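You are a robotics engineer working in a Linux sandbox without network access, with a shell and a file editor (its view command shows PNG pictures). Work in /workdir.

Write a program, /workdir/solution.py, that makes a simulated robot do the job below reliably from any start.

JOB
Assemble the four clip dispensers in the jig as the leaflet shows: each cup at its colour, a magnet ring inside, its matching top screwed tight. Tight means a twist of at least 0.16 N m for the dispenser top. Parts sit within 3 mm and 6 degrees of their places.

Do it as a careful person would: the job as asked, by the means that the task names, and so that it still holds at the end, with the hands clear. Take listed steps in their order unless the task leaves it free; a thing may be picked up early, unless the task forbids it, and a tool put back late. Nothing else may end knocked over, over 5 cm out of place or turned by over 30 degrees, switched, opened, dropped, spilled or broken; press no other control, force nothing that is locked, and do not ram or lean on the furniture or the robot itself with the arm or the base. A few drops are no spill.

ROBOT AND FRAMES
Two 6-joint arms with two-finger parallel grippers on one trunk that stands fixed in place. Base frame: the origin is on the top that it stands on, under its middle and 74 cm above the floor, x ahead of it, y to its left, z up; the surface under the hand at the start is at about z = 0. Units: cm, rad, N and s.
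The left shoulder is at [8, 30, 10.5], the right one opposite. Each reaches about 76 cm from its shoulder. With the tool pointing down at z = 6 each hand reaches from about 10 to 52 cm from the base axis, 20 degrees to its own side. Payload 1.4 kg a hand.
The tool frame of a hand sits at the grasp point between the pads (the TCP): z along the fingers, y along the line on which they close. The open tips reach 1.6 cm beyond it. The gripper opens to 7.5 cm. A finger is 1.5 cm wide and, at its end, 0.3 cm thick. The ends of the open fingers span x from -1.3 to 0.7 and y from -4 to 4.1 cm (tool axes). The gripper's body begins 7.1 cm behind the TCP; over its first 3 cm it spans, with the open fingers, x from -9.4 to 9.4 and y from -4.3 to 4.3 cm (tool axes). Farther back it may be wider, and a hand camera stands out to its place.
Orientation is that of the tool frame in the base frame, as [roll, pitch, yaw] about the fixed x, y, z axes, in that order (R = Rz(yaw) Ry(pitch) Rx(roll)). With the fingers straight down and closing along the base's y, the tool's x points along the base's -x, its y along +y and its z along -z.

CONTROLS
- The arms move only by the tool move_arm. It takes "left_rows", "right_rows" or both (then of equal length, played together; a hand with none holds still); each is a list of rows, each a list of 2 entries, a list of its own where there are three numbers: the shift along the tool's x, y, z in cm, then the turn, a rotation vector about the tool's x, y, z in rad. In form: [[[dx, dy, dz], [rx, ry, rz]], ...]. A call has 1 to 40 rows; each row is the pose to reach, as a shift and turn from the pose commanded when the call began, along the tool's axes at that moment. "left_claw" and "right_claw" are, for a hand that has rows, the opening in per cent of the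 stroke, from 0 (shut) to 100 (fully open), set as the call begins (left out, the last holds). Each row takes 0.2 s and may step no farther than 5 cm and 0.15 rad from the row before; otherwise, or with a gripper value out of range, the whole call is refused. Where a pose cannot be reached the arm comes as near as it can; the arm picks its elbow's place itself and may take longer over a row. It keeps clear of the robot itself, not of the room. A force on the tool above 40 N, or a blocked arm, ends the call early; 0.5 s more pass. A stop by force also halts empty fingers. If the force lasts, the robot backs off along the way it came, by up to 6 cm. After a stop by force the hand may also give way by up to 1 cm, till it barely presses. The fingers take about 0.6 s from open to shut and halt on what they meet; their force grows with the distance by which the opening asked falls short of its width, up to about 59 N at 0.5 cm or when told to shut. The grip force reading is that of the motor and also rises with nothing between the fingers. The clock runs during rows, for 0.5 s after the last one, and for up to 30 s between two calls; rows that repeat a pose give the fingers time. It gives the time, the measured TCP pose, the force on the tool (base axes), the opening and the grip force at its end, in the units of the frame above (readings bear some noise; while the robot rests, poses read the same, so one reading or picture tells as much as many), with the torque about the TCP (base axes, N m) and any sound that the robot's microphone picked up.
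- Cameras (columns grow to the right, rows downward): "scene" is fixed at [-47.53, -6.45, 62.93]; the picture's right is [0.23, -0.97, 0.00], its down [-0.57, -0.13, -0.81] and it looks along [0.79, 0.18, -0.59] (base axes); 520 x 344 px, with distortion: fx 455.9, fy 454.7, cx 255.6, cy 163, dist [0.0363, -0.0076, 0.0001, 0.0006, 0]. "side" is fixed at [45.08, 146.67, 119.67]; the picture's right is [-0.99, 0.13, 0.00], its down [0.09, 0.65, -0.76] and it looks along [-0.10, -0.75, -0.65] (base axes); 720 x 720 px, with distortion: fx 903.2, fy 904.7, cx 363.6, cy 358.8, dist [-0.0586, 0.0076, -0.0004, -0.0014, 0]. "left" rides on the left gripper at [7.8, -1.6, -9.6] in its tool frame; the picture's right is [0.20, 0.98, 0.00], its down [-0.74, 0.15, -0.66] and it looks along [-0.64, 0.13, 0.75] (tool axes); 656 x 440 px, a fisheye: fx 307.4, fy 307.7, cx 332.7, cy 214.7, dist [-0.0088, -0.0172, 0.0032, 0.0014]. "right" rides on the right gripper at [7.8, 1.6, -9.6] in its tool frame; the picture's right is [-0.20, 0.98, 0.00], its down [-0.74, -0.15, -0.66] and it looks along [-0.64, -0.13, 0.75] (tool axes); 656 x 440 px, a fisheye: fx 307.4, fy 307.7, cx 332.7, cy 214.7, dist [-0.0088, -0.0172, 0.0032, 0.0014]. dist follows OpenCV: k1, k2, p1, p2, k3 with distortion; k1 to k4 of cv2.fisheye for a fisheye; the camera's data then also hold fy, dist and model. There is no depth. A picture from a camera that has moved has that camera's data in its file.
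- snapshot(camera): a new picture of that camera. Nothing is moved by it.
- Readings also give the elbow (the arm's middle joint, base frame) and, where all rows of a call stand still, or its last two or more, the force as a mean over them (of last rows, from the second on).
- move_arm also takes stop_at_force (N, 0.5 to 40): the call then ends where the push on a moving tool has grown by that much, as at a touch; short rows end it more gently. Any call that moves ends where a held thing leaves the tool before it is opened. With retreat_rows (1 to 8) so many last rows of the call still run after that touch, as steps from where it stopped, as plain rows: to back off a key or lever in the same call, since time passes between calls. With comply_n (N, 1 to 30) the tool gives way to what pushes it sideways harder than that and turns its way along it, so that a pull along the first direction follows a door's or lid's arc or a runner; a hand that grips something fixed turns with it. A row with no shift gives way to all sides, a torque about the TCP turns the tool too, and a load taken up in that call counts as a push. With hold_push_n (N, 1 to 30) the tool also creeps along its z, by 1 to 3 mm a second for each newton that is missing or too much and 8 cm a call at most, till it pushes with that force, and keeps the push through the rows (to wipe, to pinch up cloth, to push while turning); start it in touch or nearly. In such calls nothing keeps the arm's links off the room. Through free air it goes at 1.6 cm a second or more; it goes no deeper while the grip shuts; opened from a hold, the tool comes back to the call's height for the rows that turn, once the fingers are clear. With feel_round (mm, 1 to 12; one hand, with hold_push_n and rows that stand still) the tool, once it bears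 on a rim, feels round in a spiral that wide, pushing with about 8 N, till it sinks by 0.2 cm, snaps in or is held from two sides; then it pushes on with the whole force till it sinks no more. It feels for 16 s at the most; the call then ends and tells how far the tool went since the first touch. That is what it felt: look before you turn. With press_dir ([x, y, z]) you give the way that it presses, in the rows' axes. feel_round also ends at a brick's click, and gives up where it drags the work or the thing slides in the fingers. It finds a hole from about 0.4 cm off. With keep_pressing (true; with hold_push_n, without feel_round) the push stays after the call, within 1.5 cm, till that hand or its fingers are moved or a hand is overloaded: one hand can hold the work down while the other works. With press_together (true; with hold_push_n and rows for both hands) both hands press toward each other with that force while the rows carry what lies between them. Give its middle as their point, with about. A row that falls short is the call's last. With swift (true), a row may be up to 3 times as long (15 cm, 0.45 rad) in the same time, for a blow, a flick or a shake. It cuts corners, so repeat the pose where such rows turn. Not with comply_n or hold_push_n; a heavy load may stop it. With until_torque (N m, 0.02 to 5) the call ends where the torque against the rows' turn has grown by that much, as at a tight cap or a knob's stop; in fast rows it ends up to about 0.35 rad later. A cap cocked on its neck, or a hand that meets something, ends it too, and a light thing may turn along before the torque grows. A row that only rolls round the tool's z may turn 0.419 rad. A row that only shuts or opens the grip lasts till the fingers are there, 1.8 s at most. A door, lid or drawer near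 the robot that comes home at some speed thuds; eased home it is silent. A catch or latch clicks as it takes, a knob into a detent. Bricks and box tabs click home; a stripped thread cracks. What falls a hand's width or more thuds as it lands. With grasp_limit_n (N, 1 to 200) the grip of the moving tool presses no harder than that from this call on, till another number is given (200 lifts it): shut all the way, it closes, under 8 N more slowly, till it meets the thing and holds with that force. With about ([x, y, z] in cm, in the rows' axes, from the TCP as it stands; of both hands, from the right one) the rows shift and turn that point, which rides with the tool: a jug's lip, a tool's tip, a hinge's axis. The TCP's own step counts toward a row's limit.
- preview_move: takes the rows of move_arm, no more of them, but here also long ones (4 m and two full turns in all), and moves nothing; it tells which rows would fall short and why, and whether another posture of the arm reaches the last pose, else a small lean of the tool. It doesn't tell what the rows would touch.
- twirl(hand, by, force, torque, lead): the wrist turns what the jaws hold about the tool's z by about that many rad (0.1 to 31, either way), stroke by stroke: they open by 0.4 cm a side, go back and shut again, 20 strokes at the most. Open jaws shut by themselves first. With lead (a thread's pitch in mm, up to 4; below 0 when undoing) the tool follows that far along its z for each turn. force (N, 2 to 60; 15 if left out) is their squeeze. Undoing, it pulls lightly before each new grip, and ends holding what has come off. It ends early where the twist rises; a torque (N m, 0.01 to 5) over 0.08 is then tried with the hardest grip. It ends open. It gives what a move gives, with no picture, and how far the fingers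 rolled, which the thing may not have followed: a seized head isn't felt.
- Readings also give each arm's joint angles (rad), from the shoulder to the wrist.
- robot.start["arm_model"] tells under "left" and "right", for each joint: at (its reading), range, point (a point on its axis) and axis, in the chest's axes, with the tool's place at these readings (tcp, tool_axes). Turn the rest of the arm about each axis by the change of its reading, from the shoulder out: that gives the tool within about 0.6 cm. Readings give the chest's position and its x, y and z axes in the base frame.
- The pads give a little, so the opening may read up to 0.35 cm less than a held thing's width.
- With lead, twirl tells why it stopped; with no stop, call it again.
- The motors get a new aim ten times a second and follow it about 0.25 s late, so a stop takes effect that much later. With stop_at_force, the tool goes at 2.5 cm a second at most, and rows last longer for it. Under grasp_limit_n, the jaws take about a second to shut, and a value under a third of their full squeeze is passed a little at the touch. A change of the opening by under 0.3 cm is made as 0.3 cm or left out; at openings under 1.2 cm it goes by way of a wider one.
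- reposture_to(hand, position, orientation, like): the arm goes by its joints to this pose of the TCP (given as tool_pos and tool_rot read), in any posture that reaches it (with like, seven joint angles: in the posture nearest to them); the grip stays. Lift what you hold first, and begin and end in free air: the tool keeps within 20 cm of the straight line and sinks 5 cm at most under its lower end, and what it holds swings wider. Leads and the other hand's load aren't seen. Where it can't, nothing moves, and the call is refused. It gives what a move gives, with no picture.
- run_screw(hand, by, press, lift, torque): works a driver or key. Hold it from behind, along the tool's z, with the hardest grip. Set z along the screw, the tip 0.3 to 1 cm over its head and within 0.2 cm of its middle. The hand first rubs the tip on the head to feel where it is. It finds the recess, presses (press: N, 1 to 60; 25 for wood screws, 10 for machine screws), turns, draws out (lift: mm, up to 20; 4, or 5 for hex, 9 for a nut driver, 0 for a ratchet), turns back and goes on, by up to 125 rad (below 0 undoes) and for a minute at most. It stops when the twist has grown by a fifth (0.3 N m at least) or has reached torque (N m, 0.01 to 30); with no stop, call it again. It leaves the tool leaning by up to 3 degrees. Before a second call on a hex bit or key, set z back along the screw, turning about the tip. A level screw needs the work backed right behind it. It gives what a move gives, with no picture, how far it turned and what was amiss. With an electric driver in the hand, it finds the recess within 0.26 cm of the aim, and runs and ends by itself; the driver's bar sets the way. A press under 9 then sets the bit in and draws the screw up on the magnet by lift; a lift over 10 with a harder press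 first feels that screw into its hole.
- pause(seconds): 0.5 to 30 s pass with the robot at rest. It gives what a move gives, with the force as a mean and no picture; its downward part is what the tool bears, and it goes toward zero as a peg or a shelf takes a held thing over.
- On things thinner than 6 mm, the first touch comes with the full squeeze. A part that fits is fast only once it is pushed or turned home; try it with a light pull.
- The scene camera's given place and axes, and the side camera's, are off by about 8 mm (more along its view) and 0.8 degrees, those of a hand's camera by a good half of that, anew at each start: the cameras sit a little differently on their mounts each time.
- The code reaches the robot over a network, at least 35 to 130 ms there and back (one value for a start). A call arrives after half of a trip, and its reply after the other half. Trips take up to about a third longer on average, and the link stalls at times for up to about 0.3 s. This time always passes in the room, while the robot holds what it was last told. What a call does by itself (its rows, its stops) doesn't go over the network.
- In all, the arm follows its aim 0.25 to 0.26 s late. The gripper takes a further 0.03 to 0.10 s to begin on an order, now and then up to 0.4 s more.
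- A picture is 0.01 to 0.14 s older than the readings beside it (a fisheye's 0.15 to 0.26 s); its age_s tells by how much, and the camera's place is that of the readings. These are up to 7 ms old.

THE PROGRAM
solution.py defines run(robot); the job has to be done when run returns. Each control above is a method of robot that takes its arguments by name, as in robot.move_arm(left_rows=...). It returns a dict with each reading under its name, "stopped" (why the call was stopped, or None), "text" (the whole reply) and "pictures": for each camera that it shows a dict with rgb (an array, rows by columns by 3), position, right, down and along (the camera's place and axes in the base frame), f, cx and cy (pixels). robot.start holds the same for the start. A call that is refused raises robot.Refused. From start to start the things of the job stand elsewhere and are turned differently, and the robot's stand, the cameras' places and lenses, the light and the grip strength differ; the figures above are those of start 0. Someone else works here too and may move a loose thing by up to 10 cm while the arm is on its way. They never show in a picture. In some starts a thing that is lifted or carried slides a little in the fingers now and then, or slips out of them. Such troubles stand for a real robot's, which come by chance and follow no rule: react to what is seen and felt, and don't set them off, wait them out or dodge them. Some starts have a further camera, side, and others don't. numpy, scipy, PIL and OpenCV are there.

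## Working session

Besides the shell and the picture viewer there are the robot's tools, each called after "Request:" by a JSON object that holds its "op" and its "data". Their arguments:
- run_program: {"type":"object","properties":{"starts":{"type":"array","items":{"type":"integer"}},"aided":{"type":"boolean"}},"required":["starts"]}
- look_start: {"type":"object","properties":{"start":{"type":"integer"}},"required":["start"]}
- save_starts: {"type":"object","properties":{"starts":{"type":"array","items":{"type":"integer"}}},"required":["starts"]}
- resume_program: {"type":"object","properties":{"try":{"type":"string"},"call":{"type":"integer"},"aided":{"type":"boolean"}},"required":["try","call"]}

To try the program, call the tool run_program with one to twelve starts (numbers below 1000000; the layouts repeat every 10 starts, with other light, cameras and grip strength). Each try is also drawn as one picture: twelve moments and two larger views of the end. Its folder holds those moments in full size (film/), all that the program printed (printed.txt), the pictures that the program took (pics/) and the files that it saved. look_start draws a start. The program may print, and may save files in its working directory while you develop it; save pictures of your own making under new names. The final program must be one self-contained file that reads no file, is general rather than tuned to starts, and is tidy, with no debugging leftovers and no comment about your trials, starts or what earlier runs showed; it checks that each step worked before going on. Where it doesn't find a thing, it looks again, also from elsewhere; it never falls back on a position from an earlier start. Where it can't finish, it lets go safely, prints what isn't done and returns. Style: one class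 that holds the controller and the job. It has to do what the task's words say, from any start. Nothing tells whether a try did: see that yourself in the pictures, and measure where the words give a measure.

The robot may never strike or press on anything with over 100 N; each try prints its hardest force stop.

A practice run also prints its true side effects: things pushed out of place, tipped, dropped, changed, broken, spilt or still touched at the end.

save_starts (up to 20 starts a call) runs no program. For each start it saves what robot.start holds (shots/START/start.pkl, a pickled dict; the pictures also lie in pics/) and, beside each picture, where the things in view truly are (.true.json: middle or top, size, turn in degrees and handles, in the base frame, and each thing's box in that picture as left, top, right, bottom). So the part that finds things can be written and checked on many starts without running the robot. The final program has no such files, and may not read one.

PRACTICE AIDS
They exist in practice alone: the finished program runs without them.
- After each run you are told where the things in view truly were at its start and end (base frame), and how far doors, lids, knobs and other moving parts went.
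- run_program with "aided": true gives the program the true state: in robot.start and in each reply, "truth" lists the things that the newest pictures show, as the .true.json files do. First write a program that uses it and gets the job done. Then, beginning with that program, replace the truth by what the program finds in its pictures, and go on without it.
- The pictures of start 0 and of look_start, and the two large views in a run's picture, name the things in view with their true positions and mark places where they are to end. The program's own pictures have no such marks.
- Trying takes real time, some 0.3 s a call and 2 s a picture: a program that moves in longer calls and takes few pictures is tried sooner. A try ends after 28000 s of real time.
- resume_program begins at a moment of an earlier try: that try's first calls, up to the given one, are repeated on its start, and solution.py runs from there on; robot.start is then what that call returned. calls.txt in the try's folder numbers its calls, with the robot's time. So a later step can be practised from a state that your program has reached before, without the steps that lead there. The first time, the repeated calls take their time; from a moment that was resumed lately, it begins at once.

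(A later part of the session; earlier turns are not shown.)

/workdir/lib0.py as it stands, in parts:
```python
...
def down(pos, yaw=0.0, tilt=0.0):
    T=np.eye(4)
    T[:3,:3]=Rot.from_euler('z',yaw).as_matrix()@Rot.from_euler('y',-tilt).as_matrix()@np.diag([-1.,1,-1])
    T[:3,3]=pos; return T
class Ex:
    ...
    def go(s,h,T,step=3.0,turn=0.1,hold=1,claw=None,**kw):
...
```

View /workdir/v/a.png

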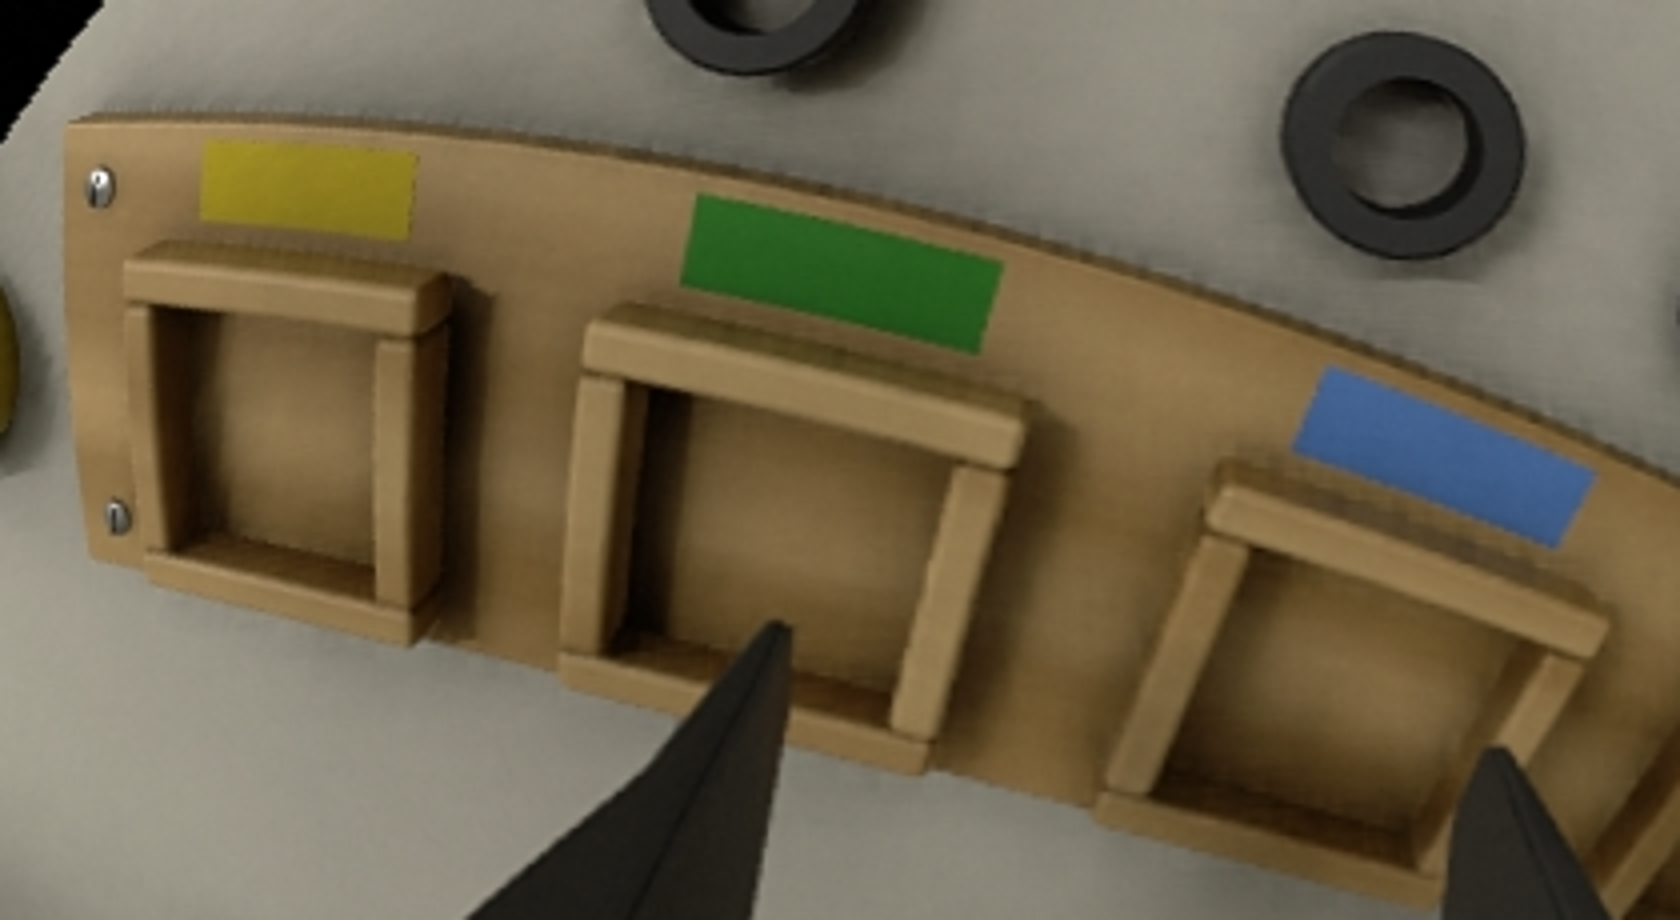

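View /workdir/v/b.png

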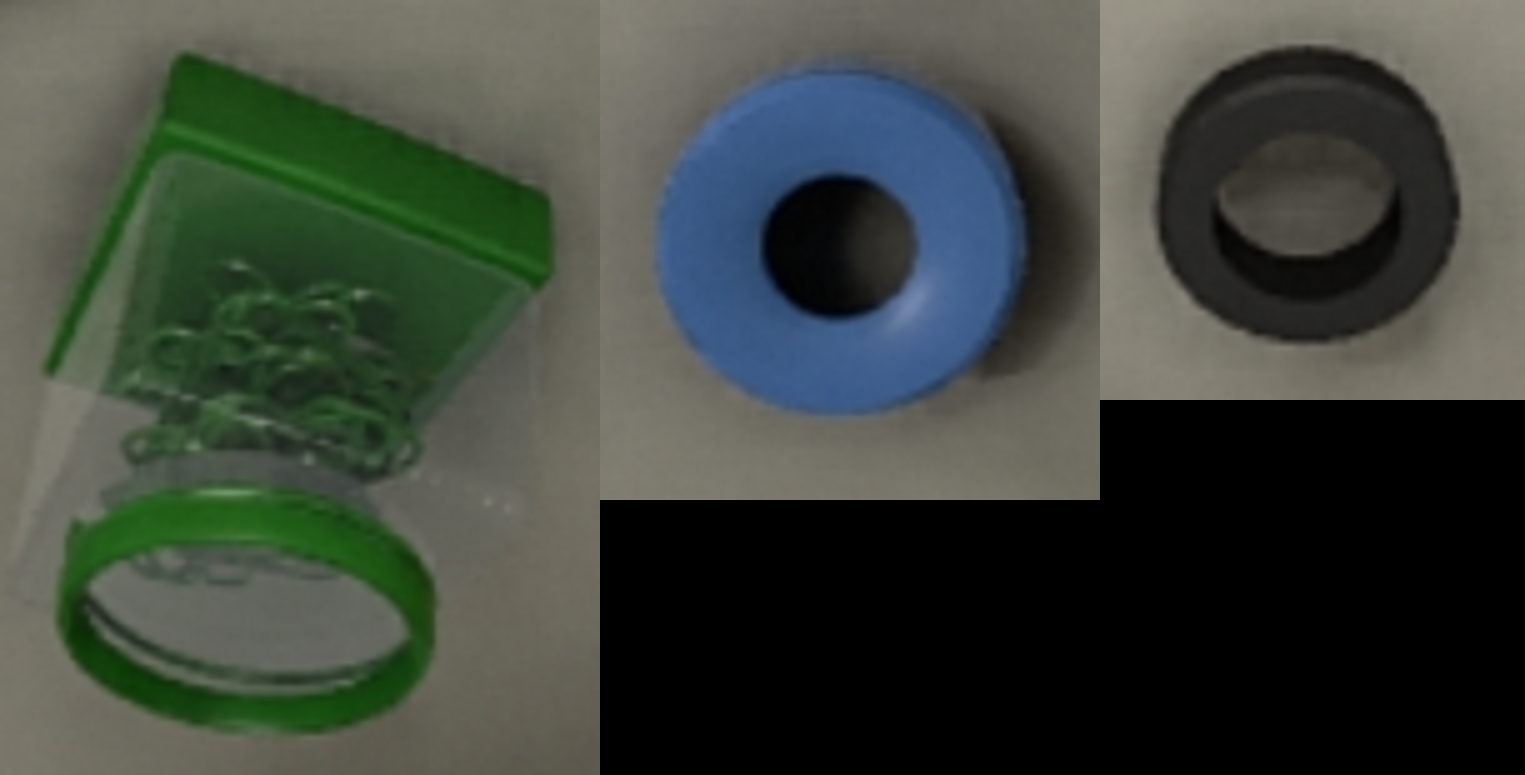

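```bash
cd /workdir; cat > geo.py <<'EOF'
import numpy as np, cv2, pickle
from scipy.spatial.transform import Rotation as Rot
from scipy.optimize import least_squares
from scipy.ndimage import map_coordinates
def se3(v):
    T=np.eye(4); T[:3,:3]=Rot.from_rotvec(v[3:6]).as_matrix(); T[:3,3]=v[:3]; return T
def log3(T): return np.r_[T[:3,3],Rot.from_matrix(T[:3,:3]).as_rotvec()]
inv=np.linalg.inv
def campose(p):
    T=np.eye(4); T[:3,:3]=Rot.from_matrix(np.c_[p['right'],p['down'],p['along']]).as_matrix(); T[:3,3]=p['position']; return T
def pose_of(r, h):
    T=np.eye(4); T[:3,:3]=Rot.from_euler('xyz', r[h+'_tool_rot']).as_matrix(); T[:3,3]=r[h+'_tool_pos']; return T
def proj(p,T,X):
    Y=(np.asarray(X,float)-T[:3,3])@T[:3,:3]
    r=np.hypot(Y[...,0],Y[...,1])+1e-12; th=np.arctan2(r,Y[...,2]); k=p['dist']; t2=th*th
    d=th*(1+t2*(k[0]+t2*(k[1]+t2*(k[2]+t2*k[3]))))/r
    return np.stack([p['cx']+p['f']*d*Y[...,0],p['cy']+p['fy']*d*Y[...,1]],-1)
def rays(p,uv):
    uv=np.asarray(uv,float); x=(uv[...,0]-p['cx'])/p['f']; y=(uv[...,1]-p['cy'])/p['fy']; rd=np.hypot(x,y)+1e-12; th=rd.copy(); k=p['dist']
    for _ in range(12):
        t2=th*th; th=rd/(1+t2*(k[0]+t2*(k[1]+t2*(k[2]+t2*k[3]))))
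    s=np.sin(th)/rd
    return np.stack([x*s,y*s,np.cos(th)],-1)
def onplane(p,T,uv,z):
    d=rays(p,uv)@T[:3,:3].T; t=(z-T[2,3])/d[...,2]; return T[:3,3]+d*t[...,None]
def ortho(p,T,z,x0,x1,y0,y1,s=20,F=np.eye(4)):
    xs=np.arange(x0,x1,1/s); ys=np.arange(y1,y0,-1/s); X,Y=np.meshgrid(xs,ys)
    P=np.stack([X,Y,np.full_like(X,z)],-1)@F[:3,:3].T+F[:3,3]
    uv=proj(p,T,P).astype(np.float32)
    return cv2.remap(p['rgb'],uv[...,0],uv[...,1],cv2.INTER_CUBIC)
def save(fn,im): cv2.imwrite(fn,np.ascontiguousarray(im[...,::-1]))
EOF
cat > t1.py <<'EOF'
from geo import *
L=pickle.load(open('runs/003_start0/log.pkl','rb'))
ims=[]
for e in L[:6]:
    p=e['r']['pictures']['left']; T=campose(p)
    print(log3(inv(pose_of(e['last'],'left'))@T).round(3))
    im=ortho(p,T,0.5,10,60,-15,35,12)
    for t in e['r']['truth']:
        c=t['centre']; cv2.circle(im,(int((c[0]-10)*12),int((35-c[1])*12)),3,(255,0,255),-1)
    ims.append(im)
save('v/a.png',np.vstack([np.hstack(ims[:3]),np.hstack(ims[3:])]))
for c in ['yellow','green','blue']: pass
p=L[4]['r']['pictures']['left']
hsv=cv2.cvtColor(p['rgb'],cv2.COLOR_RGB2HSV)
for n,(u,v) in dict(yl=(125,47),gl=(260,68),bl=(410,115),rl=(520,163),wood=(330,110),wood2=(250,150),table=(330,30),ring=(400,55),finger=(200,260),gcup=(575,218)).items(): print(n,p['rgb'][v,u],hsv[v,u])
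EOF
python3 t1.py
```

```text
[ 7.881 -1.657 -9.571 -0.601 -0.484  1.301]
[ 7.826 -1.632 -9.571 -0.601 -0.486  1.301]
[ 7.84  -1.587 -9.568 -0.6   -0.488  1.304]
[ 7.864 -1.63  -9.593 -0.6   -0.486  1.3  ]
[ 7.844 -1.559 -9.578 -0.598 -0.488  1.304]
[ 7.818 -1.664 -9.567 -0.6   -0.487  1.298]
yl [143 126  32] [ 25 198 143]
gl [38 91 31] [ 57 168  91]
bl [ 63  93 138] [108 139 138]
rl [146  49  20] [  7 220 146]
wood [129 105  66] [ 19 125 129]
wood2 [105  82  44] [ 19 148 105]
table [143 139 124] [ 24  34 143]
ring [46 46 43] [30 17 46]
finger [28 26 20] [23 73 28]
gcup [19 58 14] [ 57 193  58]
```

View /workdir/v/a.png

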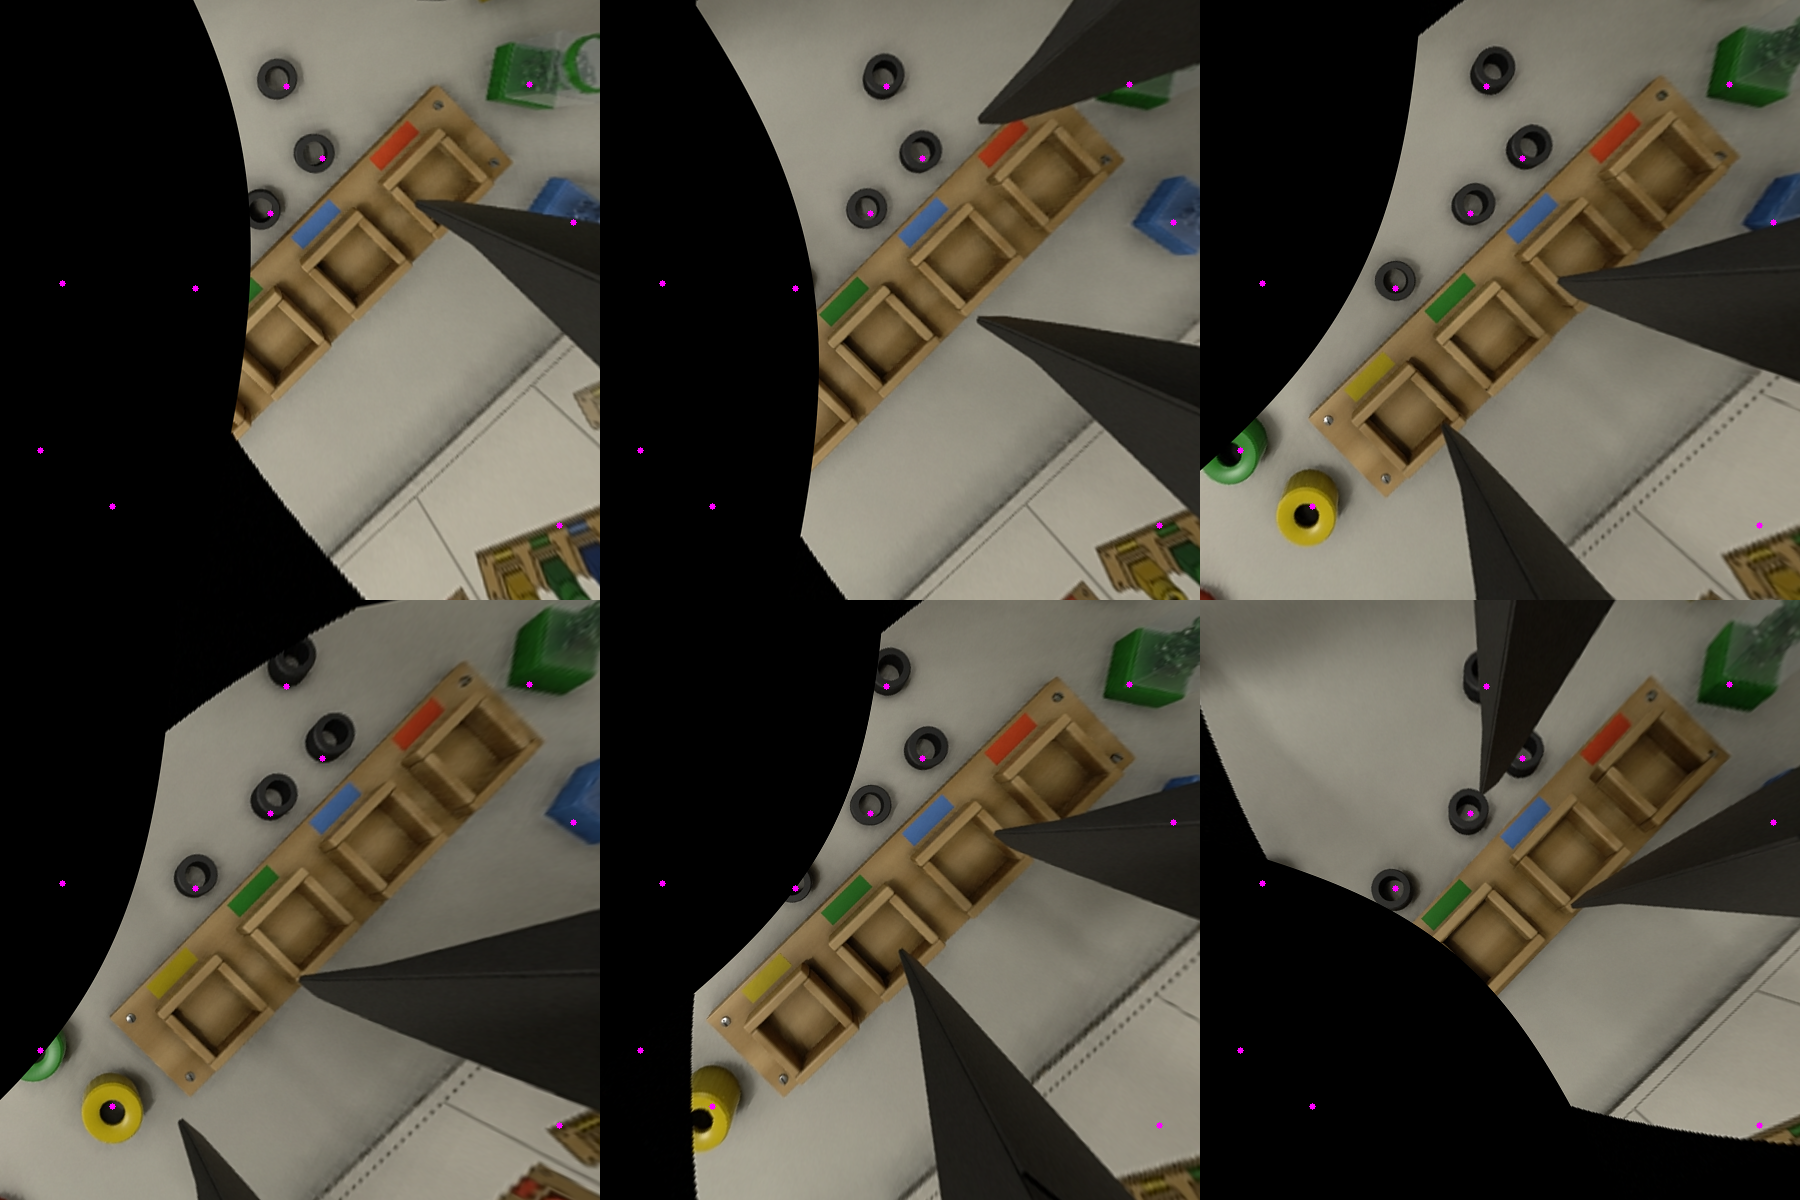

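```bash
cd /workdir; cat > fit0.py <<'EOF'
from geo import *
def circle(r,n=40):
    a=np.arange(n)*2*np.pi/n; N=np.c_[np.cos(a),np.sin(a),0*a]; return N*r,N
def rect(cx,cy,hx,hy,nx=8,ny=8,m=0.2):
    P=[];N=[]
    for s in (1,-1):
        for x in np.linspace(-hx+m,hx-m,nx): P.append([cx+x,cy+s*hy,0]);N.append([0,s,0])
        for y in np.linspace(-hy+m,hy-m,ny): P.append([cx+s*hx,cy+y,0]);N.append([s,0,0])
    return np.array(P,float),np.array(N,float)
def silhouette(P,N,z0,z1,c,rho=0.0):
    """points of a prism's outline as seen from c (object frame)"""
    v=c-P; h=(v*N).sum(1); near=h>0
    z=np.where(near,z0,z1); X=P.copy(); X[:,2]=z
    if rho:
        dz=c[2]-z; m=np.c_[dz,-h]; m/=np.linalg.norm(m,axis=1)[:,None]
        X+=rho*(N*(m[:,:1]-1)); X[:,2]+=rho*(m[:,1]+np.where(near,1,-1))
    return X,near
def feats(rgb):
    f=rgb.astype(np.float32)
    mx=f.max(2); mn=f.min(2)
    m=(mx>70)&((mx-mn)<0.3*mx)
    w=np.median(f[m],0); f=f*(150/w)
    R,G,B=f[...,0],f[...,1],f[...,2]
    return dict(red=R-G,green=G-R,blue=B-R,yellow=G-B,wood=R-B,dark=-(R+G+B)/3,bright=(R+G+B)/3,f=f)
def search(F,uv,n,rad,minc=6):
    s=np.arange(-rad-1,rad+1.01,0.5)
    t=np.c_[-n[:,1],n[:,0]]
    pr=0
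    for o in (-1,0,1):
        q=uv[:,None,:]+n[:,None,:]*s[None,:,None]+o*t[:,None,:]
        pr=pr+map_coordinates(F,[q[...,1],q[...,0]],order=1,mode='nearest')/3
    g=pr[:,:-4]-pr[:,4:]; s=s[2:-2]
    k=np.argmax(g*(1-0.3*(s/rad)**2),1); k=np.clip(k,1,len(s)-2); i=np.arange(len(k))
    for _ in range(2):
        k=np.clip(k+np.argmax(np.c_[g[i,k-1],g[i,k],g[i,k+1]],1)-1,1,len(s)-2)
    a,b,c=g[i,k-1],g[i,k],g[i,k+1]
    d=s[k]+0.5*np.clip((a-c)/(2*(a-2*b+c)-1e-9),-1,1)
    ok=(b>minc)&(b>=a)&(b>=c)
    return d,ok,b
def fingermask(f):
    dark=(f.mean(2)<62)&((f.max(2)-f.min(2))<14)
    dark=cv2.morphologyEx(dark.astype(np.uint8),cv2.MORPH_OPEN,np.ones((3,3)))
    n,lab=cv2.connectedComponents(dark)
    ids=set(lab[-3].tolist()+lab[3,:5].tolist()+lab[3,-5:].tolist())-{0}
    m=np.isin(lab,list(ids)).astype(np.uint8)
    m[:2]=1;m[-2:]=1;m[:,:2]=1;m[:,-2:]=1
    return cv2.dilate(m,np.ones((7,7)))>0
def planar(x,y,a,z=0):
    return se3(np.array([x,y,z,0,0,a]))
EOF
cat > t2.py <<'EOF'
from fit0 import *
import sys
L=[e for e in pickle.load(open('runs/003_start0/log.pkl','rb')) if e['cam']=='left']
tr=L[0]['r']['truth']
rings=[t['centre'][:2] for t in tr if t['name']=='magnet ring']
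cups=[(t['centre'][0],t['centre'][1],np.radians(t['yaw'])) for t in tr if t['name']=='dispenser cup']
tops=[t['centre'][:2] for t in tr if t['name']=='dispenser top']
cols=['red','blue','green','yellow']
G=dict(jx=36.6,jy=9.3,ja=np.radians(44.5),pitch=9.5,ly=4.5,lw=2.0,lh=0.7,ph=0.5,px=20.5,py0=-3.7,py1=5.5,rr=1.6,rh=1.0,tr=2.35,th=2.0,trho=0.3,cw=2.3,ch=1.1,br=1.95,bz0=5.3,bz1=5.8,bi=1.75,ri=0.9,ti=0.9,tiz=1.8)
keys=list(G)
def prisms(g):
    J=planar(g['jx'],g['jy'],g['ja']); o=[]
    for i,c in enumerate(cols):
        o.append((c,J,*rect((1.5-i)*g['pitch'],g['ly'],g['lw'],g['lh'],10,3),g['ph'],g['ph'],0,'all'))
    P,N=rect(0,(g['py0']+g['py1'])/2,g['px'],(g['py1']-g['py0'])/2,40,10)
    k=N[:,1]>-0.5
    o.append(('wood',J,P[k],N[k],0,g['ph'],0,'all'))
    for r in rings:
        o.append(('dark',planar(*r,0),*circle(g['rr'],30),0,g['rh'],0,'all'))
        P,N=circle(g['ri'],20)
    for t,c in zip(tops,cols): o.append((c,planar(*t,0),*circle(g['tr'],30),0,g['th'],g['trho'],'far'));o.append((c,planar(*t,0),*circle(g['tr'],30),0,g['th'],0,'near'))
    for t,c in zip(cups,cols):
        o.append((c,planar(*t),*rect(0,0,g['cw'],g['cw'],8,8,0.4),0,g['ch'],0,'near'))
        o.append((c,planar(*t),*circle(g['br'],30),g['bz0'],g['bz1'],0,'far'))
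    return o
def points(g,T,sel=None):
    Xs=[];Ts=[];Ns=[];fs=[];ks=[]
    for j,(f,O,P,N,z0,z1,rho,w) in enumerate(prisms(g)):
        c=(inv(O)@T)[:3,3]; X,near=silhouette(P,N,z0,z1,c,rho)
        k=np.ones(len(X),bool) if w=='all' else near if w=='near' else ~near
        Xs.append(X@O[:3,:3].T+O[:3,3]); Ns.append(N@O[:3,:3].T); fs+=[f]*len(X); ks.append(k)
    return np.vstack(Xs),np.vstack(Ns),np.array(fs),np.concatenate(ks)
fr=[]
for e in L:
    p=e['r']['pictures']['left']; F=feats(p['rgb']); fr.append(dict(p=p,T0=campose(p),T=campose(p),F=F,m=fingermask(F['f']),e=e))
def match(fr,g,rad):
    p,T=fr['p'],fr['T']; X,N,fs,k=points(g,T)
    uv=proj(p,T,X); t=proj(p,T,X+0.01*np.cross([0,0,1.],N))-uv; t/=np.linalg.norm(t,axis=1)[:,None]
    n=np.c_[t[:,1],-t[:,0]]; n*=np.sign(((proj(p,T,X+0.01*N)-uv)*n).sum(1))[:,None]
    k&=(uv[:,0]>2)&(uv[:,0]<653)&(uv[:,1]>2)&(uv[:,1]<437)
    d=np.zeros(len(X))
    for f in set(fs):
        i=np.where(k&(fs==f))[0]
        if len(i): d[i],ok,b=search(fr['F'][f],uv[i],n[i],rad,12); k[i]=ok
    q=uv+n*d[:,None]; qi=np.clip(q.round().astype(int),0,[655,439]); k&=~fr['m'][qi[:,1],qi[:,0]]
    fr.update(q=q[k],n=n[k],k=k,uv=uv[k])
def res(fr,g,T):
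    X=points(g,T)[0][fr['k']]; return ((proj(fr['p'],T,X)-fr['q'])*fr['n']).sum(1)
def onecam(f,g,rad,sc):
    match(f,g,rad); X=points(g,f['T'])[0][f['k']]
    r=least_squares(lambda v:np.r_[((proj(f['p'],f['T']@se3(v),X)-f['q'])*f['n']).sum(1),log3(inv(f['T0'])@f['T']@se3(v))*[1,1,1,10,10,10]],np.zeros(6),loss='cauchy',f_scale=sc)
    f['T']=f['T']@se3(r.x)
for f in fr:
    for rad,sc in ((20,8),(20,6),(14,4),(10,3),(6,2),(4,1)): onecam(f,G,rad,sc)
for it in range(8):
    for f in fr: match(f,G,3 if it>2 else 5)
    n=len(keys); H=np.eye(n+6*len(fr))*1e-1; b=np.zeros(n+6*len(fr)); allr=[]
    for i,f in enumerate(fr):
        r=res(f,G,f['T']); J=np.zeros((len(r),len(b)))
        for j,kk in enumerate(keys):
            g=dict(G); g[kk]+=1e-4; J[:,j]=np.clip((res(f,g,f['T'])-r)/1e-4,-3000,3000)
        for j in range(6): J[:,n+6*i+j]=np.clip((res(f,G,f['T']@se3(np.eye(6)[j]*1e-5))-r)/1e-5,-3000,3000)
        w=1/(1+(r/0.5)**2); H+=J.T@(J*w[:,None]); b-=J.T@(w*r); allr.append(r)
    d=np.linalg.solve(H,b)
    for j,kk in enumerate(keys): G[kk]+=d[j]
    for i,f in enumerate(fr): f['T']=f['T']@se3(d[n+6*i:n+6*i+6])
    print(it,np.median(np.abs(np.concatenate(allr))))
print({k:round(float(v),3) for k,v in G.items()})
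ims=[]
for f in fr:
    r=res(f,G,f['T']); tool=pose_of(f['e']['last'],'left'); Tt=f['T']@inv(f['T0'])@tool
    print(len(r),np.median(abs(r)).round(2),'tool',tool[:3,3].round(1),'dpos',(Tt[:3,3]-tool[:3,3]).round(2),'drot(world)',np.degrees(Rot.from_matrix(Tt[:3,:3]@tool[:3,:3].T).as_rotvec()).round(2),'tool',np.degrees(log3(inv(tool)@Tt)[3:]).round(2), f['e']['last']['left_joint angles'])
    im=cv2.resize(f['p']['rgb'],None,fx=2,fy=2,interpolation=cv2.INTER_CUBIC)
    X,N,fs,k=points(G,f['T'])
    for u in proj(f['p'],f['T'],X[k]): cv2.circle(im,tuple((u*2+0.5).round().astype(int).tolist()),1,(255,0,255),-1)
    ims.append(im)
save('v/a.png',np.vstack([ims[4][:600],ims[9][:600]]))
pickle.dump((G,[(f['p'],f['T'],f['e']['last']) for f in fr]),open('fit003.pkl','wb'))
EOF
time python3 t2.py
```

```text
0 0.6906485110521637
1 0.21860864013430936
2 0.17001828551291395
3 0.15268965065481405
4 0.14444539695978867
5 0.1424737200141009
6 0.14057389646769836
7 0.1416372954845487
{'jx': 37.067, 'jy': 9.592, 'ja': 0.786, 'pitch': 8.999, 'ly': 4.608, 'lw': 2.202, 'lh': 0.701, 'ph': 0.823, 'px': 19.448, 'py0': -4.016, 'py1': 5.584, 'rr': 1.592, 'rh': 0.799, 'tr': 2.3, 'th': 1.82, 'trho': 0.086, 'cw': 2.229, 'ch': 1.1, 'br': 1.856, 'bz0': 5.3, 'bz1': 5.712, 'bi': 1.75, 'ri': 0.9, 'ti': 0.9, 'tiz': 1.8}
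210 0.12 tool [38.  24.9 14.9] dpos [ 0.66 -0.1  -0.52] drot(world) [-1.68 -0.96 -0.25] tool [ 1.66 -0.98  0.29] [0.136, 0.405, 0.0, 1.244, 1.515, 1.562, 0.122]
249 0.14 tool [35.1 15.  13.9] dpos [ 0.42 -0.07 -0.5 ] drot(world) [-1.26 -0.12 -0.19] tool [ 1.26 -0.13  0.2 ] [0.419, 0.386, 0.0, 1.311, 1.456, 1.564, 0.407]
404 0.12 tool [29.9  7.9 12.2] dpos [ 0.25 -0.41 -0.6 ] drot(world) [-0.94  0.35  0.46] tool [ 0.96 -0.32 -0.46] [0.733, 0.382, 0.0, 1.381, 1.382, 1.562, 0.054]
379 0.11 tool [24.8  0.1 12.2] dpos [ 0.34 -0.49 -0.79] drot(world) [-0.85  0.27 -0.47] tool [ 0.82 -0.35  0.47] [0.972, 0.483, 0.0, 1.232, 1.417, 1.562, 0.262]
316 0.12 tool [36.  11.9  8.2] dpos [ 0.19 -0.45 -0.51] drot(world) [-1.19  0.1   0.39] tool [ 0.98 -0.67 -0.39] [0.559, 0.482, 0.0, 1.393, 1.267, 1.569, -0.126]
179 0.16 tool [35.8 11.9  7.6] dpos [ 0.13  0.26 -0.49] drot(world) [-1.08 -0.15 -0.9 ] tool [0.93 0.54 0.91] [0.433, 0.393, 0.0, 1.553, 1.215, 1.569, 1.108]
269 0.15 tool [41.8 19.8  8.2] dpos [ 0.34 -0.57 -0.48] drot(world) [-1.4  -0.23  0.48] tool [ 0.93 -1.06 -0.5 ] [0.319, 0.546, 0.0, 1.295, 1.286, 1.573, -0.363]
198 0.2 tool [33.9 27.1  5.9] dpos [ 0.43 -0.13 -0.4 ] drot(world) [-1.33 -0.28 -0.65] tool [ 1.31 -0.31  0.67] [0.094, 0.25, 0.0, 1.813, 1.1, 1.576, 0.073]
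119 0.2 tool [49.1 26.7 11.9] dpos [ 0.4  -0.21 -0.08] drot(world) [-1.21 -0.32 -1.04] tool [ 1.56 -0.3   0.36] [0.079, 0.337, 0.0, 1.482, 0.841, 1.6, 0.077]
116 0.25 tool [52.2 27.8  8.9] dpos [ 0.46 -0.11 -0.12] drot(world) [-1.29 -0.02 -1.01] tool [ 1.61 -0.01  0.29] [0.052, 0.464, 0.0, 1.421, 0.775, 1.599, 0.054]
117 0.2 tool [44.9 37.3 11.9] dpos [ 0.81  0.09 -0.24] drot(world) [-1.18 -1.5  -0.63] tool [ 1.65 -1.11  0.29] [-0.183, 0.463, 0.0, 1.262, 1.211, 1.6, 0.099]
407 0.14 tool [30.5 19.8 17.5] dpos [ 0.55 -0.43 -0.49] drot(world) [-1.27 -0.3   0.14] tool [ 0.98 -0.86 -0.15] [0.41, 0.154, 0.0, 1.459, 1.522, 1.576, -0.079]
378 0.16 tool [18.1 10.  12.2] dpos [-0.   -0.38 -0.68] drot(world) [-0.33  0.62 -0.12] tool [0.7  0.05 0.12] [1.025, 0.024, 0.0, 1.815, 1.306, 1.567, 0.014]
404 0.13 tool [29.7 20.2 13.8] dpos [ 0.38 -0.49 -0.47] drot(world) [-1.3  -0.23 -0.2 ] tool [ 1.04 -0.82  0.2 ] [0.41, 0.106, 0.0, 1.66, 1.374, 1.576, -0.082]
345 0.12 tool [29.8 20.2 13.8] dpos [ 0.39 -0.46 -0.47] drot(world) [-1.32 -0.3  -0.23] tool [ 1.02 -0.9   0.23] [0.41, 0.11, 0.0, 1.656, 1.375, 1.576, -0.084]
real	0m8.137s
user	0m13.548s
sys	0m0.274s
```

View /workdir/v/a.png

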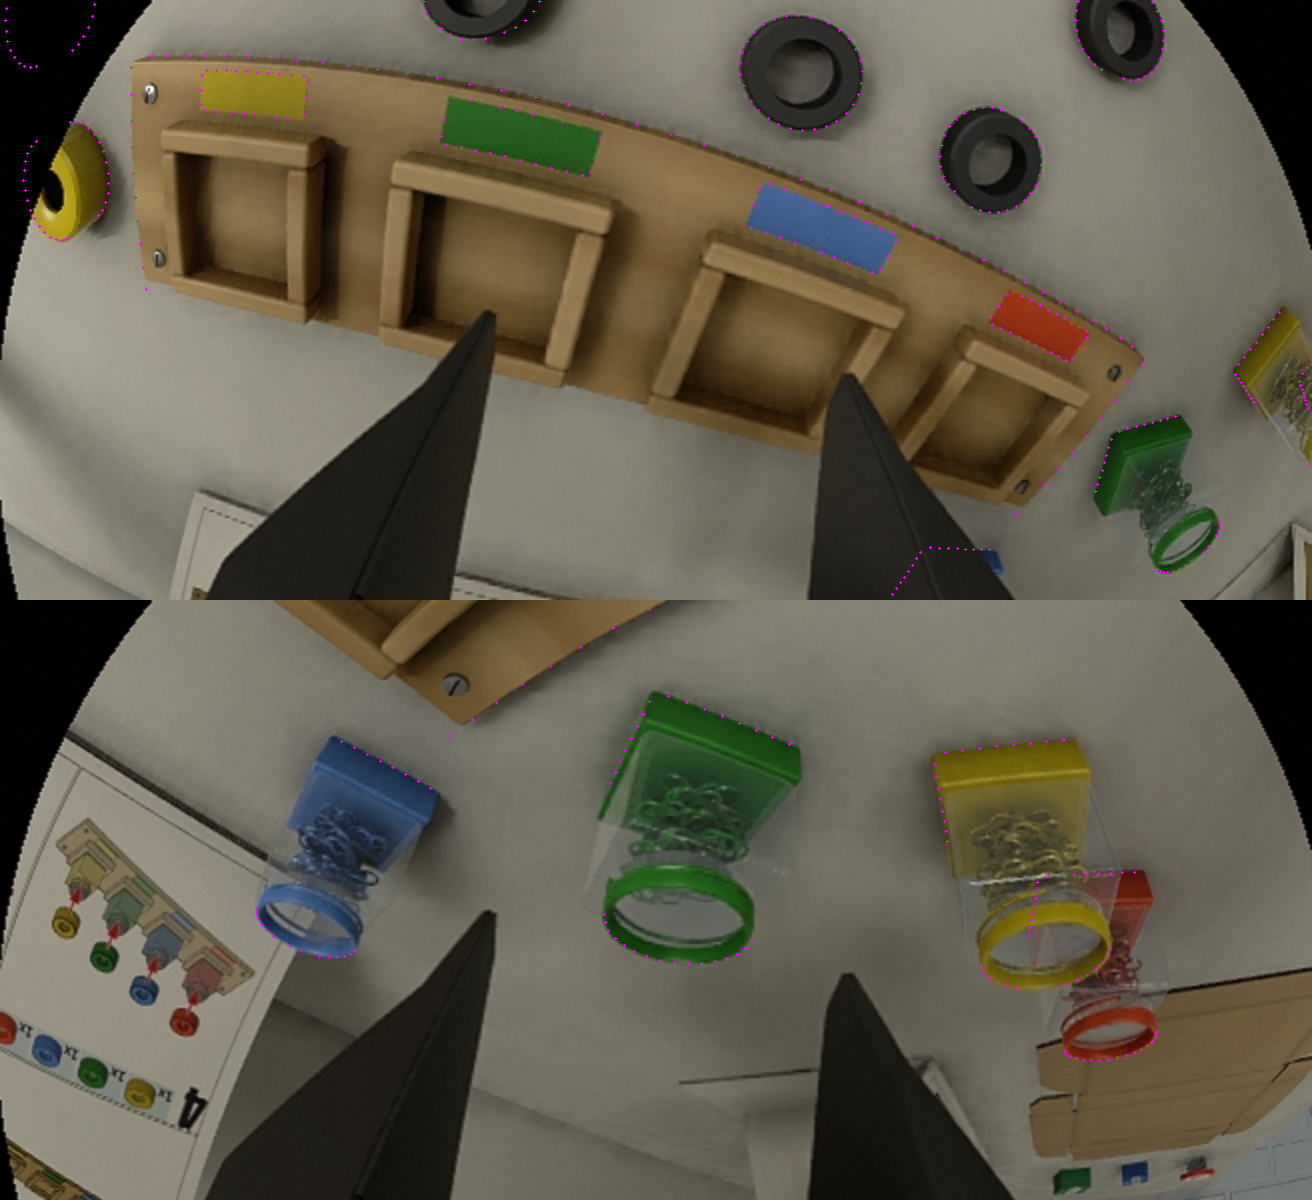

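```bash
cd /workdir; cat > t3.py <<'EOF'
from fit0 import *
G,fr=pickle.load(open('fit003.pkl','rb'))
J=planar(G['jx'],G['jy'],G['ja'])
rows=[]
for z in (1.8,2.0,2.2):
    ims=[]
    for i in (2,4,5,11):
        p,T,_=fr[i]; s=45
        im=ortho(p,T,z,-9,0,-4.5,4.5,s,J).copy()
        for h in (2.4,3.1):
            cv2.rectangle(im,(int((4.5-h)*s),int((4.5-h)*s)),(int((4.5+h)*s),int((4.5+h)*s)),(255,0,255),1)
        ims.append(im)
    rows.append(np.hstack(ims))
save('v/a.png',np.vstack(rows))
EOF
python3 t3.py
```

```text
(no output)
```

View /workdir/v/a.png

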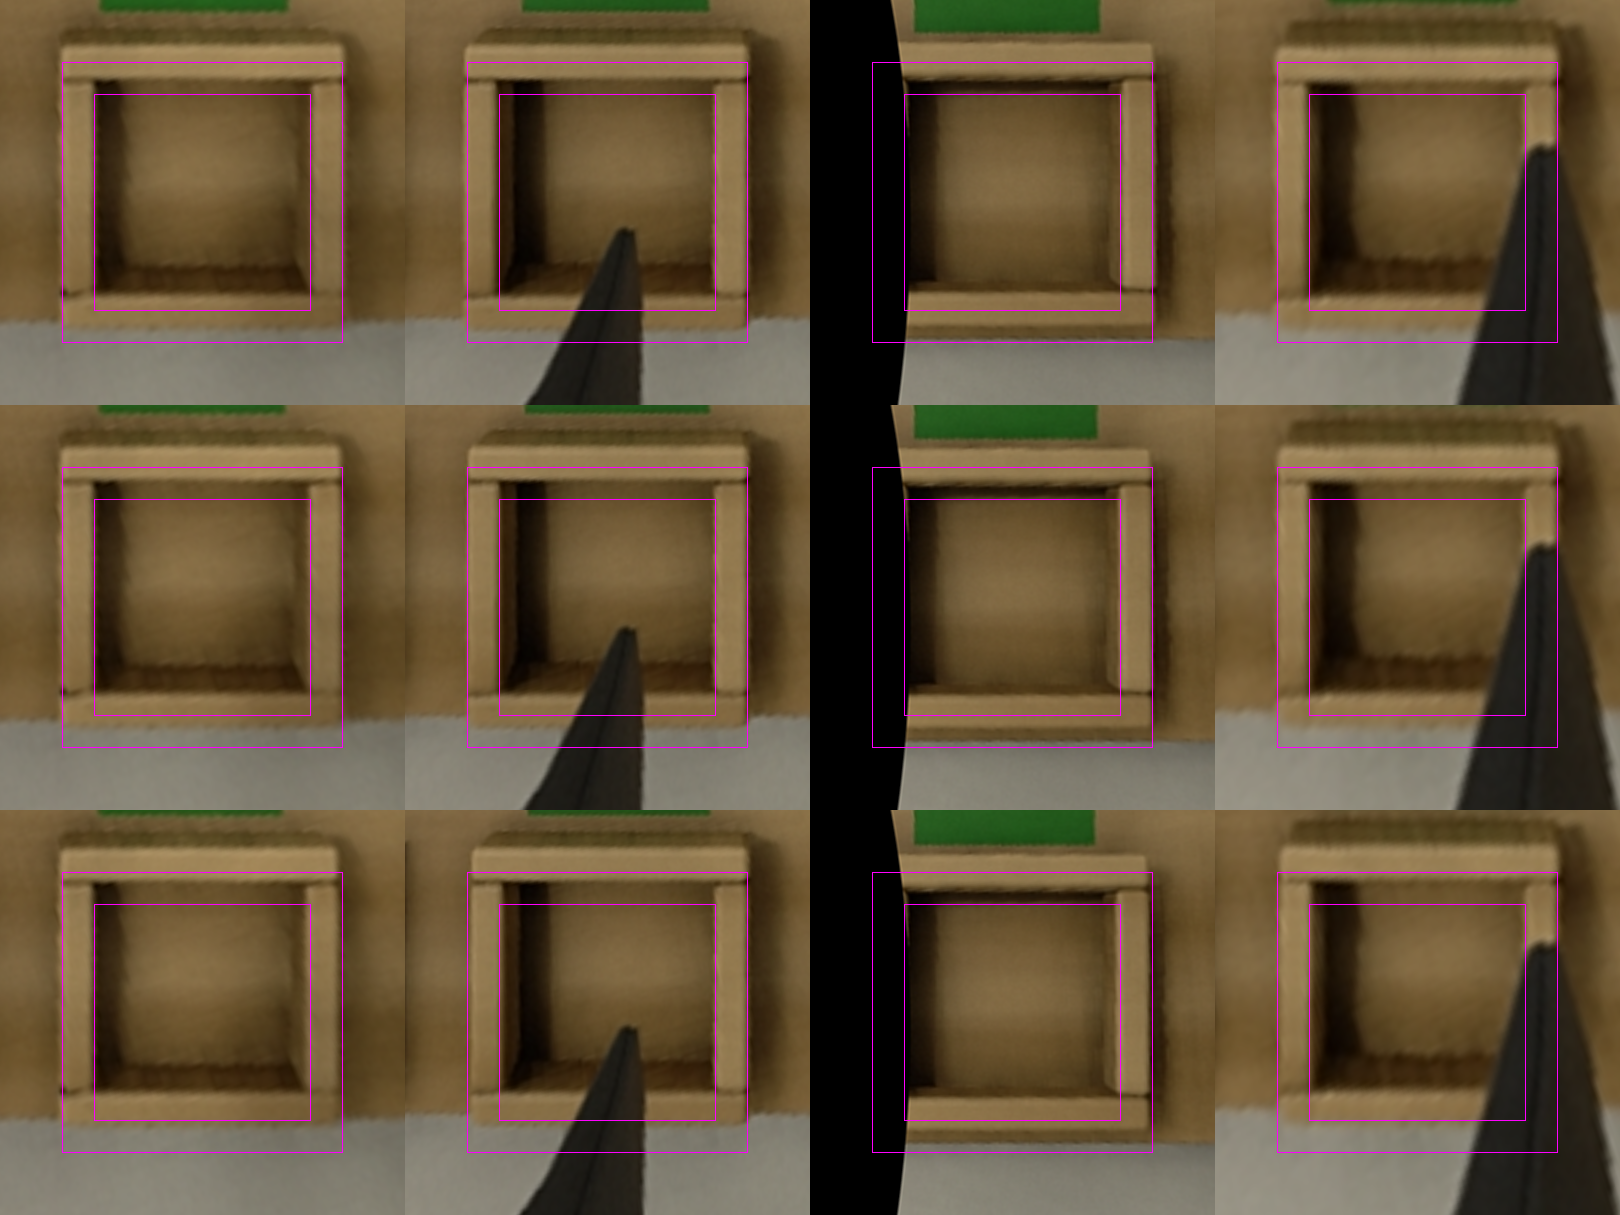

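```bash
cd /workdir; cat >> lib0.py <<'EOF'
IDX=[0,1,3,4,5,6]
class Arm:
    def __init__(s,start,h):
        m=start['arm_model'][h]; s.h=h
        C=np.array(start['chest axes']).T; c=np.array(start['chest position'])
        s.at=np.array(m['at'])[IDX]; s.rng=np.array(m['range'])[IDX]
        s.pt=np.array(m['point'])[IDX]@C.T+c; s.ax=np.array(m['axis'])[IDX]@C.T; s.ax/=np.linalg.norm(s.ax,axis=1)[:,None]
        s.T0=np.eye(4); s.T0[:3,:3]=Rot.from_matrix(C@np.array(m['tool_axes']).T).as_matrix(); s.T0[:3,3]=C@m['tcp']+c
    def fk(s,q,jac=False):
        T=np.eye(4); A=[];P=[]
        for i in range(6):
            A.append(T[:3,:3]@s.ax[i]); P.append(T[:3,:3]@s.pt[i]+T[:3,3])
            E=np.eye(4); E[:3,:3]=Rot.from_rotvec(s.ax[i]*(q[i]-s.at[i])).as_matrix(); E[:3,3]=s.pt[i]-E[:3,:3]@s.pt[i]; T=T@E
        T=T@s.T0
        if not jac: return T
        A=np.array(A); P=np.array(P)
        return T,np.vstack([np.cross(A,T[:3,3]-P).T,A.T])
    def ik(s,T,q):
        q=np.array(q,float)
        for _ in range(40):
            F,J=s.fk(q,True); e=np.r_[T[:3,3]-F[:3,3],Rot.from_matrix(T[:3,:3]@F[:3,:3].T).as_rotvec()]
            if np.abs(e).max()<1e-6: break
            d=np.linalg.solve(J,e); q+=d*min(1,0.3/np.abs(d).max())
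        return q
def joints(r,h): return np.array(r[h+'_joint angles'])[IDX]
EOF
cat > t4.py <<'EOF'
from lib0 import *
from geo import log3,inv
np.set_printoptions(suppress=True,linewidth=200)
st=pickle.load(open('shots/0/start.pkl','rb')); A=Arm(st,'left')
L=[e for e in pickle.load(open('runs/003_start0/log.pkl','rb')) if e['cam']=='left']
prev=joints(st,'left')
for e in L:
    q=joints(e['last'],'left'); T=pose_of(e['last'],'left'); F,J=A.fk(q,True)
    qc=A.ik(e['cmd']['left'],q)
    J[:3]/=100
    tau=J.T@np.r_[e['last']['left_wrist_force'],e['last']['left_ft_torque']]
    print((log3(inv(T)@F)*[1,1,1,57,57,57]).round(2),'lag',np.degrees(qc-q).round(2),'dir',np.degrees(q-prev).round(0),'tau',tau.round(2)); prev=q
EOF
python3 t4.py
```

```text
[-0.   -0.01 -0.   -0.08 -0.04  0.02] lag [ 0.02 -0.86 -1.53  1.11  0.51  0.83] dir [ 7. -2. -1.  4.  0.  6.] tau [-0.06  0.37  0.21 -0.14  0.06 -0.05]
[ 0.02 -0.    0.   -0.1   0.07 -0.03] lag [ 0.17 -0.9   0.8  -0.56  0.4   0.86] dir [16. -1.  4. -3.  0. 16.] tau [-0.22 -0.47 -0.86 -0.45  0.04 -0.  ]
[-0.01  0.01 -0.02  0.01 -0.06  0.03] lag [ 0.22 -0.22  0.73 -0.7   0.51 -0.98] dir [ 18.  -0.   4.  -4.  -0. -20.] tau [ 0.19 -0.13 -0.63 -0.51 -0.16  0.09]
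[-0.03  0.02 -0.04  0.03 -0.11 -0.09] lag [ 0.04  0.85 -0.64  0.34  0.51  0.62] dir [14.  6. -9.  2.  0. 12.] tau [-0.06  0.51  1.15  0.78  0.09 -0.11]
[ 0.   -0.03 -0.03  0.02  0.01  0.14] lag [-0.05 -0.14  0.78 -0.67  0.11 -0.91] dir [-24.  -0.   9.  -9.   0. -22.] tau [ 0.04 -0.29 -0.54 -0.32 -0.01  0.01]
[ 0.03 -0.01  0.03 -0.05  0.08  0.03] lag [-0.37 -1.17  0.42 -0.36  0.11  1.06] dir [-7. -5.  9. -3.  0. 71.] tau [ 0.09  0.02 -0.48 -0.46 -0.08  0.07]
[-0.02  0.03 -0.04 -0.03 -0.11 -0.03] lag [-0.23  1.23 -1.27  0.87 -0.12 -1.25] dir [ -7.   9. -15.   4.   0. -84.] tau [-0.29  0.32  1.03  0.83  0.08  0.04]
[ 0.02  0.05  0.02 -0.    0.11  0.03] lag [-0.11 -1.01  0.72 -0.94 -0.29  1.1 ] dir [-13. -17.  30. -11.   0.  25.] tau [ 0.02 -0.23 -0.79 -0.5  -0.04  0.05]
[ 0.04 -0.01  0.02  0.05  0.04  0.04] lag [-0.23  1.17 -1.54 -0.61  0.39 -0.64] dir [ -1.   5. -19. -15.   1.   0.] tau [-0.05  0.26  0.65  0.47 -0.03  0.04]
[-0.02 -0.03 -0.02  0.02 -0.02 -0.01] lag [-0.32  0.99 -1.35 -0.67 -0.33 -0.75] dir [-2.  7. -3. -4. -0. -1.] tau [ 0.09  0.2   0.92  0.79 -0.    0.02]
[ 0.02 -0.01 -0.02  0.02  0.03  0.03] lag [ 0.13  0.64 -1.25  1.01 -0.31  1.03] dir [-13.  -0.  -9.  25.   0.   3.] tau [ 0.06  0.41  0.81  0.54  0.01 -0.04]
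[0.   0.01 0.03 0.   0.05 0.03] lag [-0.01 -0.69 -0.3   1.36 -0.29 -0.64] dir [ 34. -18.  11.  18.  -1. -10.] tau [-0.02 -0.12 -0.63 -0.51  0.09 -0.06]
[ 0.02 -0.05 -0.01  0.02  0.03  0.03] lag [ 0.02 -0.26  0.64 -0.57  0.22  0.65] dir [ 35.  -7.  20. -12.  -1.   5.] tau [-0.26 -0.11 -0.46 -0.24  0.16 -0.07]
[ 0.01 -0.03 -0.01  0.02  0.05 -0.03] lag [-0.01  0.87 -1.28  0.5  -0.29 -0.46] dir [-35.   5.  -9.   4.   1.  -6.] tau [ 0.18 -0.    0.64  0.57 -0.11  0.04]
[-0.02 -0.03 -0.   -0.03 -0.01  0.03] lag [-0.01  0.64 -1.05  0.45 -0.29 -0.35] dir [ 0.  0. -0.  0.  0. -0.] tau [-0.23  0.2   0.38  0.11  0.17 -0.02]
```

```bash
cd /workdir; cat >> lib0.py <<'EOF'
def rows_to(A,Ts):
    rows=[]
    for T in Ts:
        D=np.linalg.inv(A)@T; rows.append([D[:3,3].tolist(),Rot.from_matrix(D[:3,:3]).as_rotvec().tolist()])
    return rows
EOF
cat lib0.py > solution.py; cat >> solution.py <<'EOF'
def run(robot):
    np.set_printoptions(suppress=True,linewidth=200)
    e=Ex(robot); h='left'; A=Arm(robot.start,h)
    e.go(h,down([33,14,12],-0.7))
    q0=A.ik(e.cmd[h],joints(e.r,h))
    def play(qs,tag=''):
        Ts=[A.fk(q) for q in qs]
        e.r=robot.move_arm(left_rows=rows_to(e.cmd[h],Ts)); e.cmd[h]=Ts[-1]
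        q=joints(e.r,h); P=pose_of(e.r,h)
        print(tag,'cmd',np.degrees(qs[-1]-q0).round(2),'q',np.degrees(q-q0).round(2),'lag',np.degrees(qs[-1]-q).round(2),'pos',(P[:3,3]-Ts[-1][:3,3]).round(2),e.r['left_wrist_force'])
    sg=np.array([1,1,-1,1,1,1.])
    for a in list(np.arange(0,3.1,0.5))+list(np.arange(2.5,-3.1,-0.5))+list(np.arange(-2.5,0.1,0.5)):
        play([q0+np.radians(a)*sg],'sweep')
    for i in range(3):
        r=robot.pause(seconds=2); print('pause',np.degrees(joints(r,h)-q0).round(2))
    for a0,n,rep in ((2.5,8,1),(2.5,8,2),(1.8,12,1),(1.8,6,2),(1.5,12,2),(3,16,1)):
        for s0 in (1,-1):
            play([q0+np.radians(3)*s0*sg],'away')
            qs=[]
            for k in range(n): qs+=[q0-s0*np.radians(a0*(1-k/n))*sg*(-1)**k]*rep
            play(qs+[q0],f'dither {a0} {n} {rep}')
EOF
```

```text
(no output)
```

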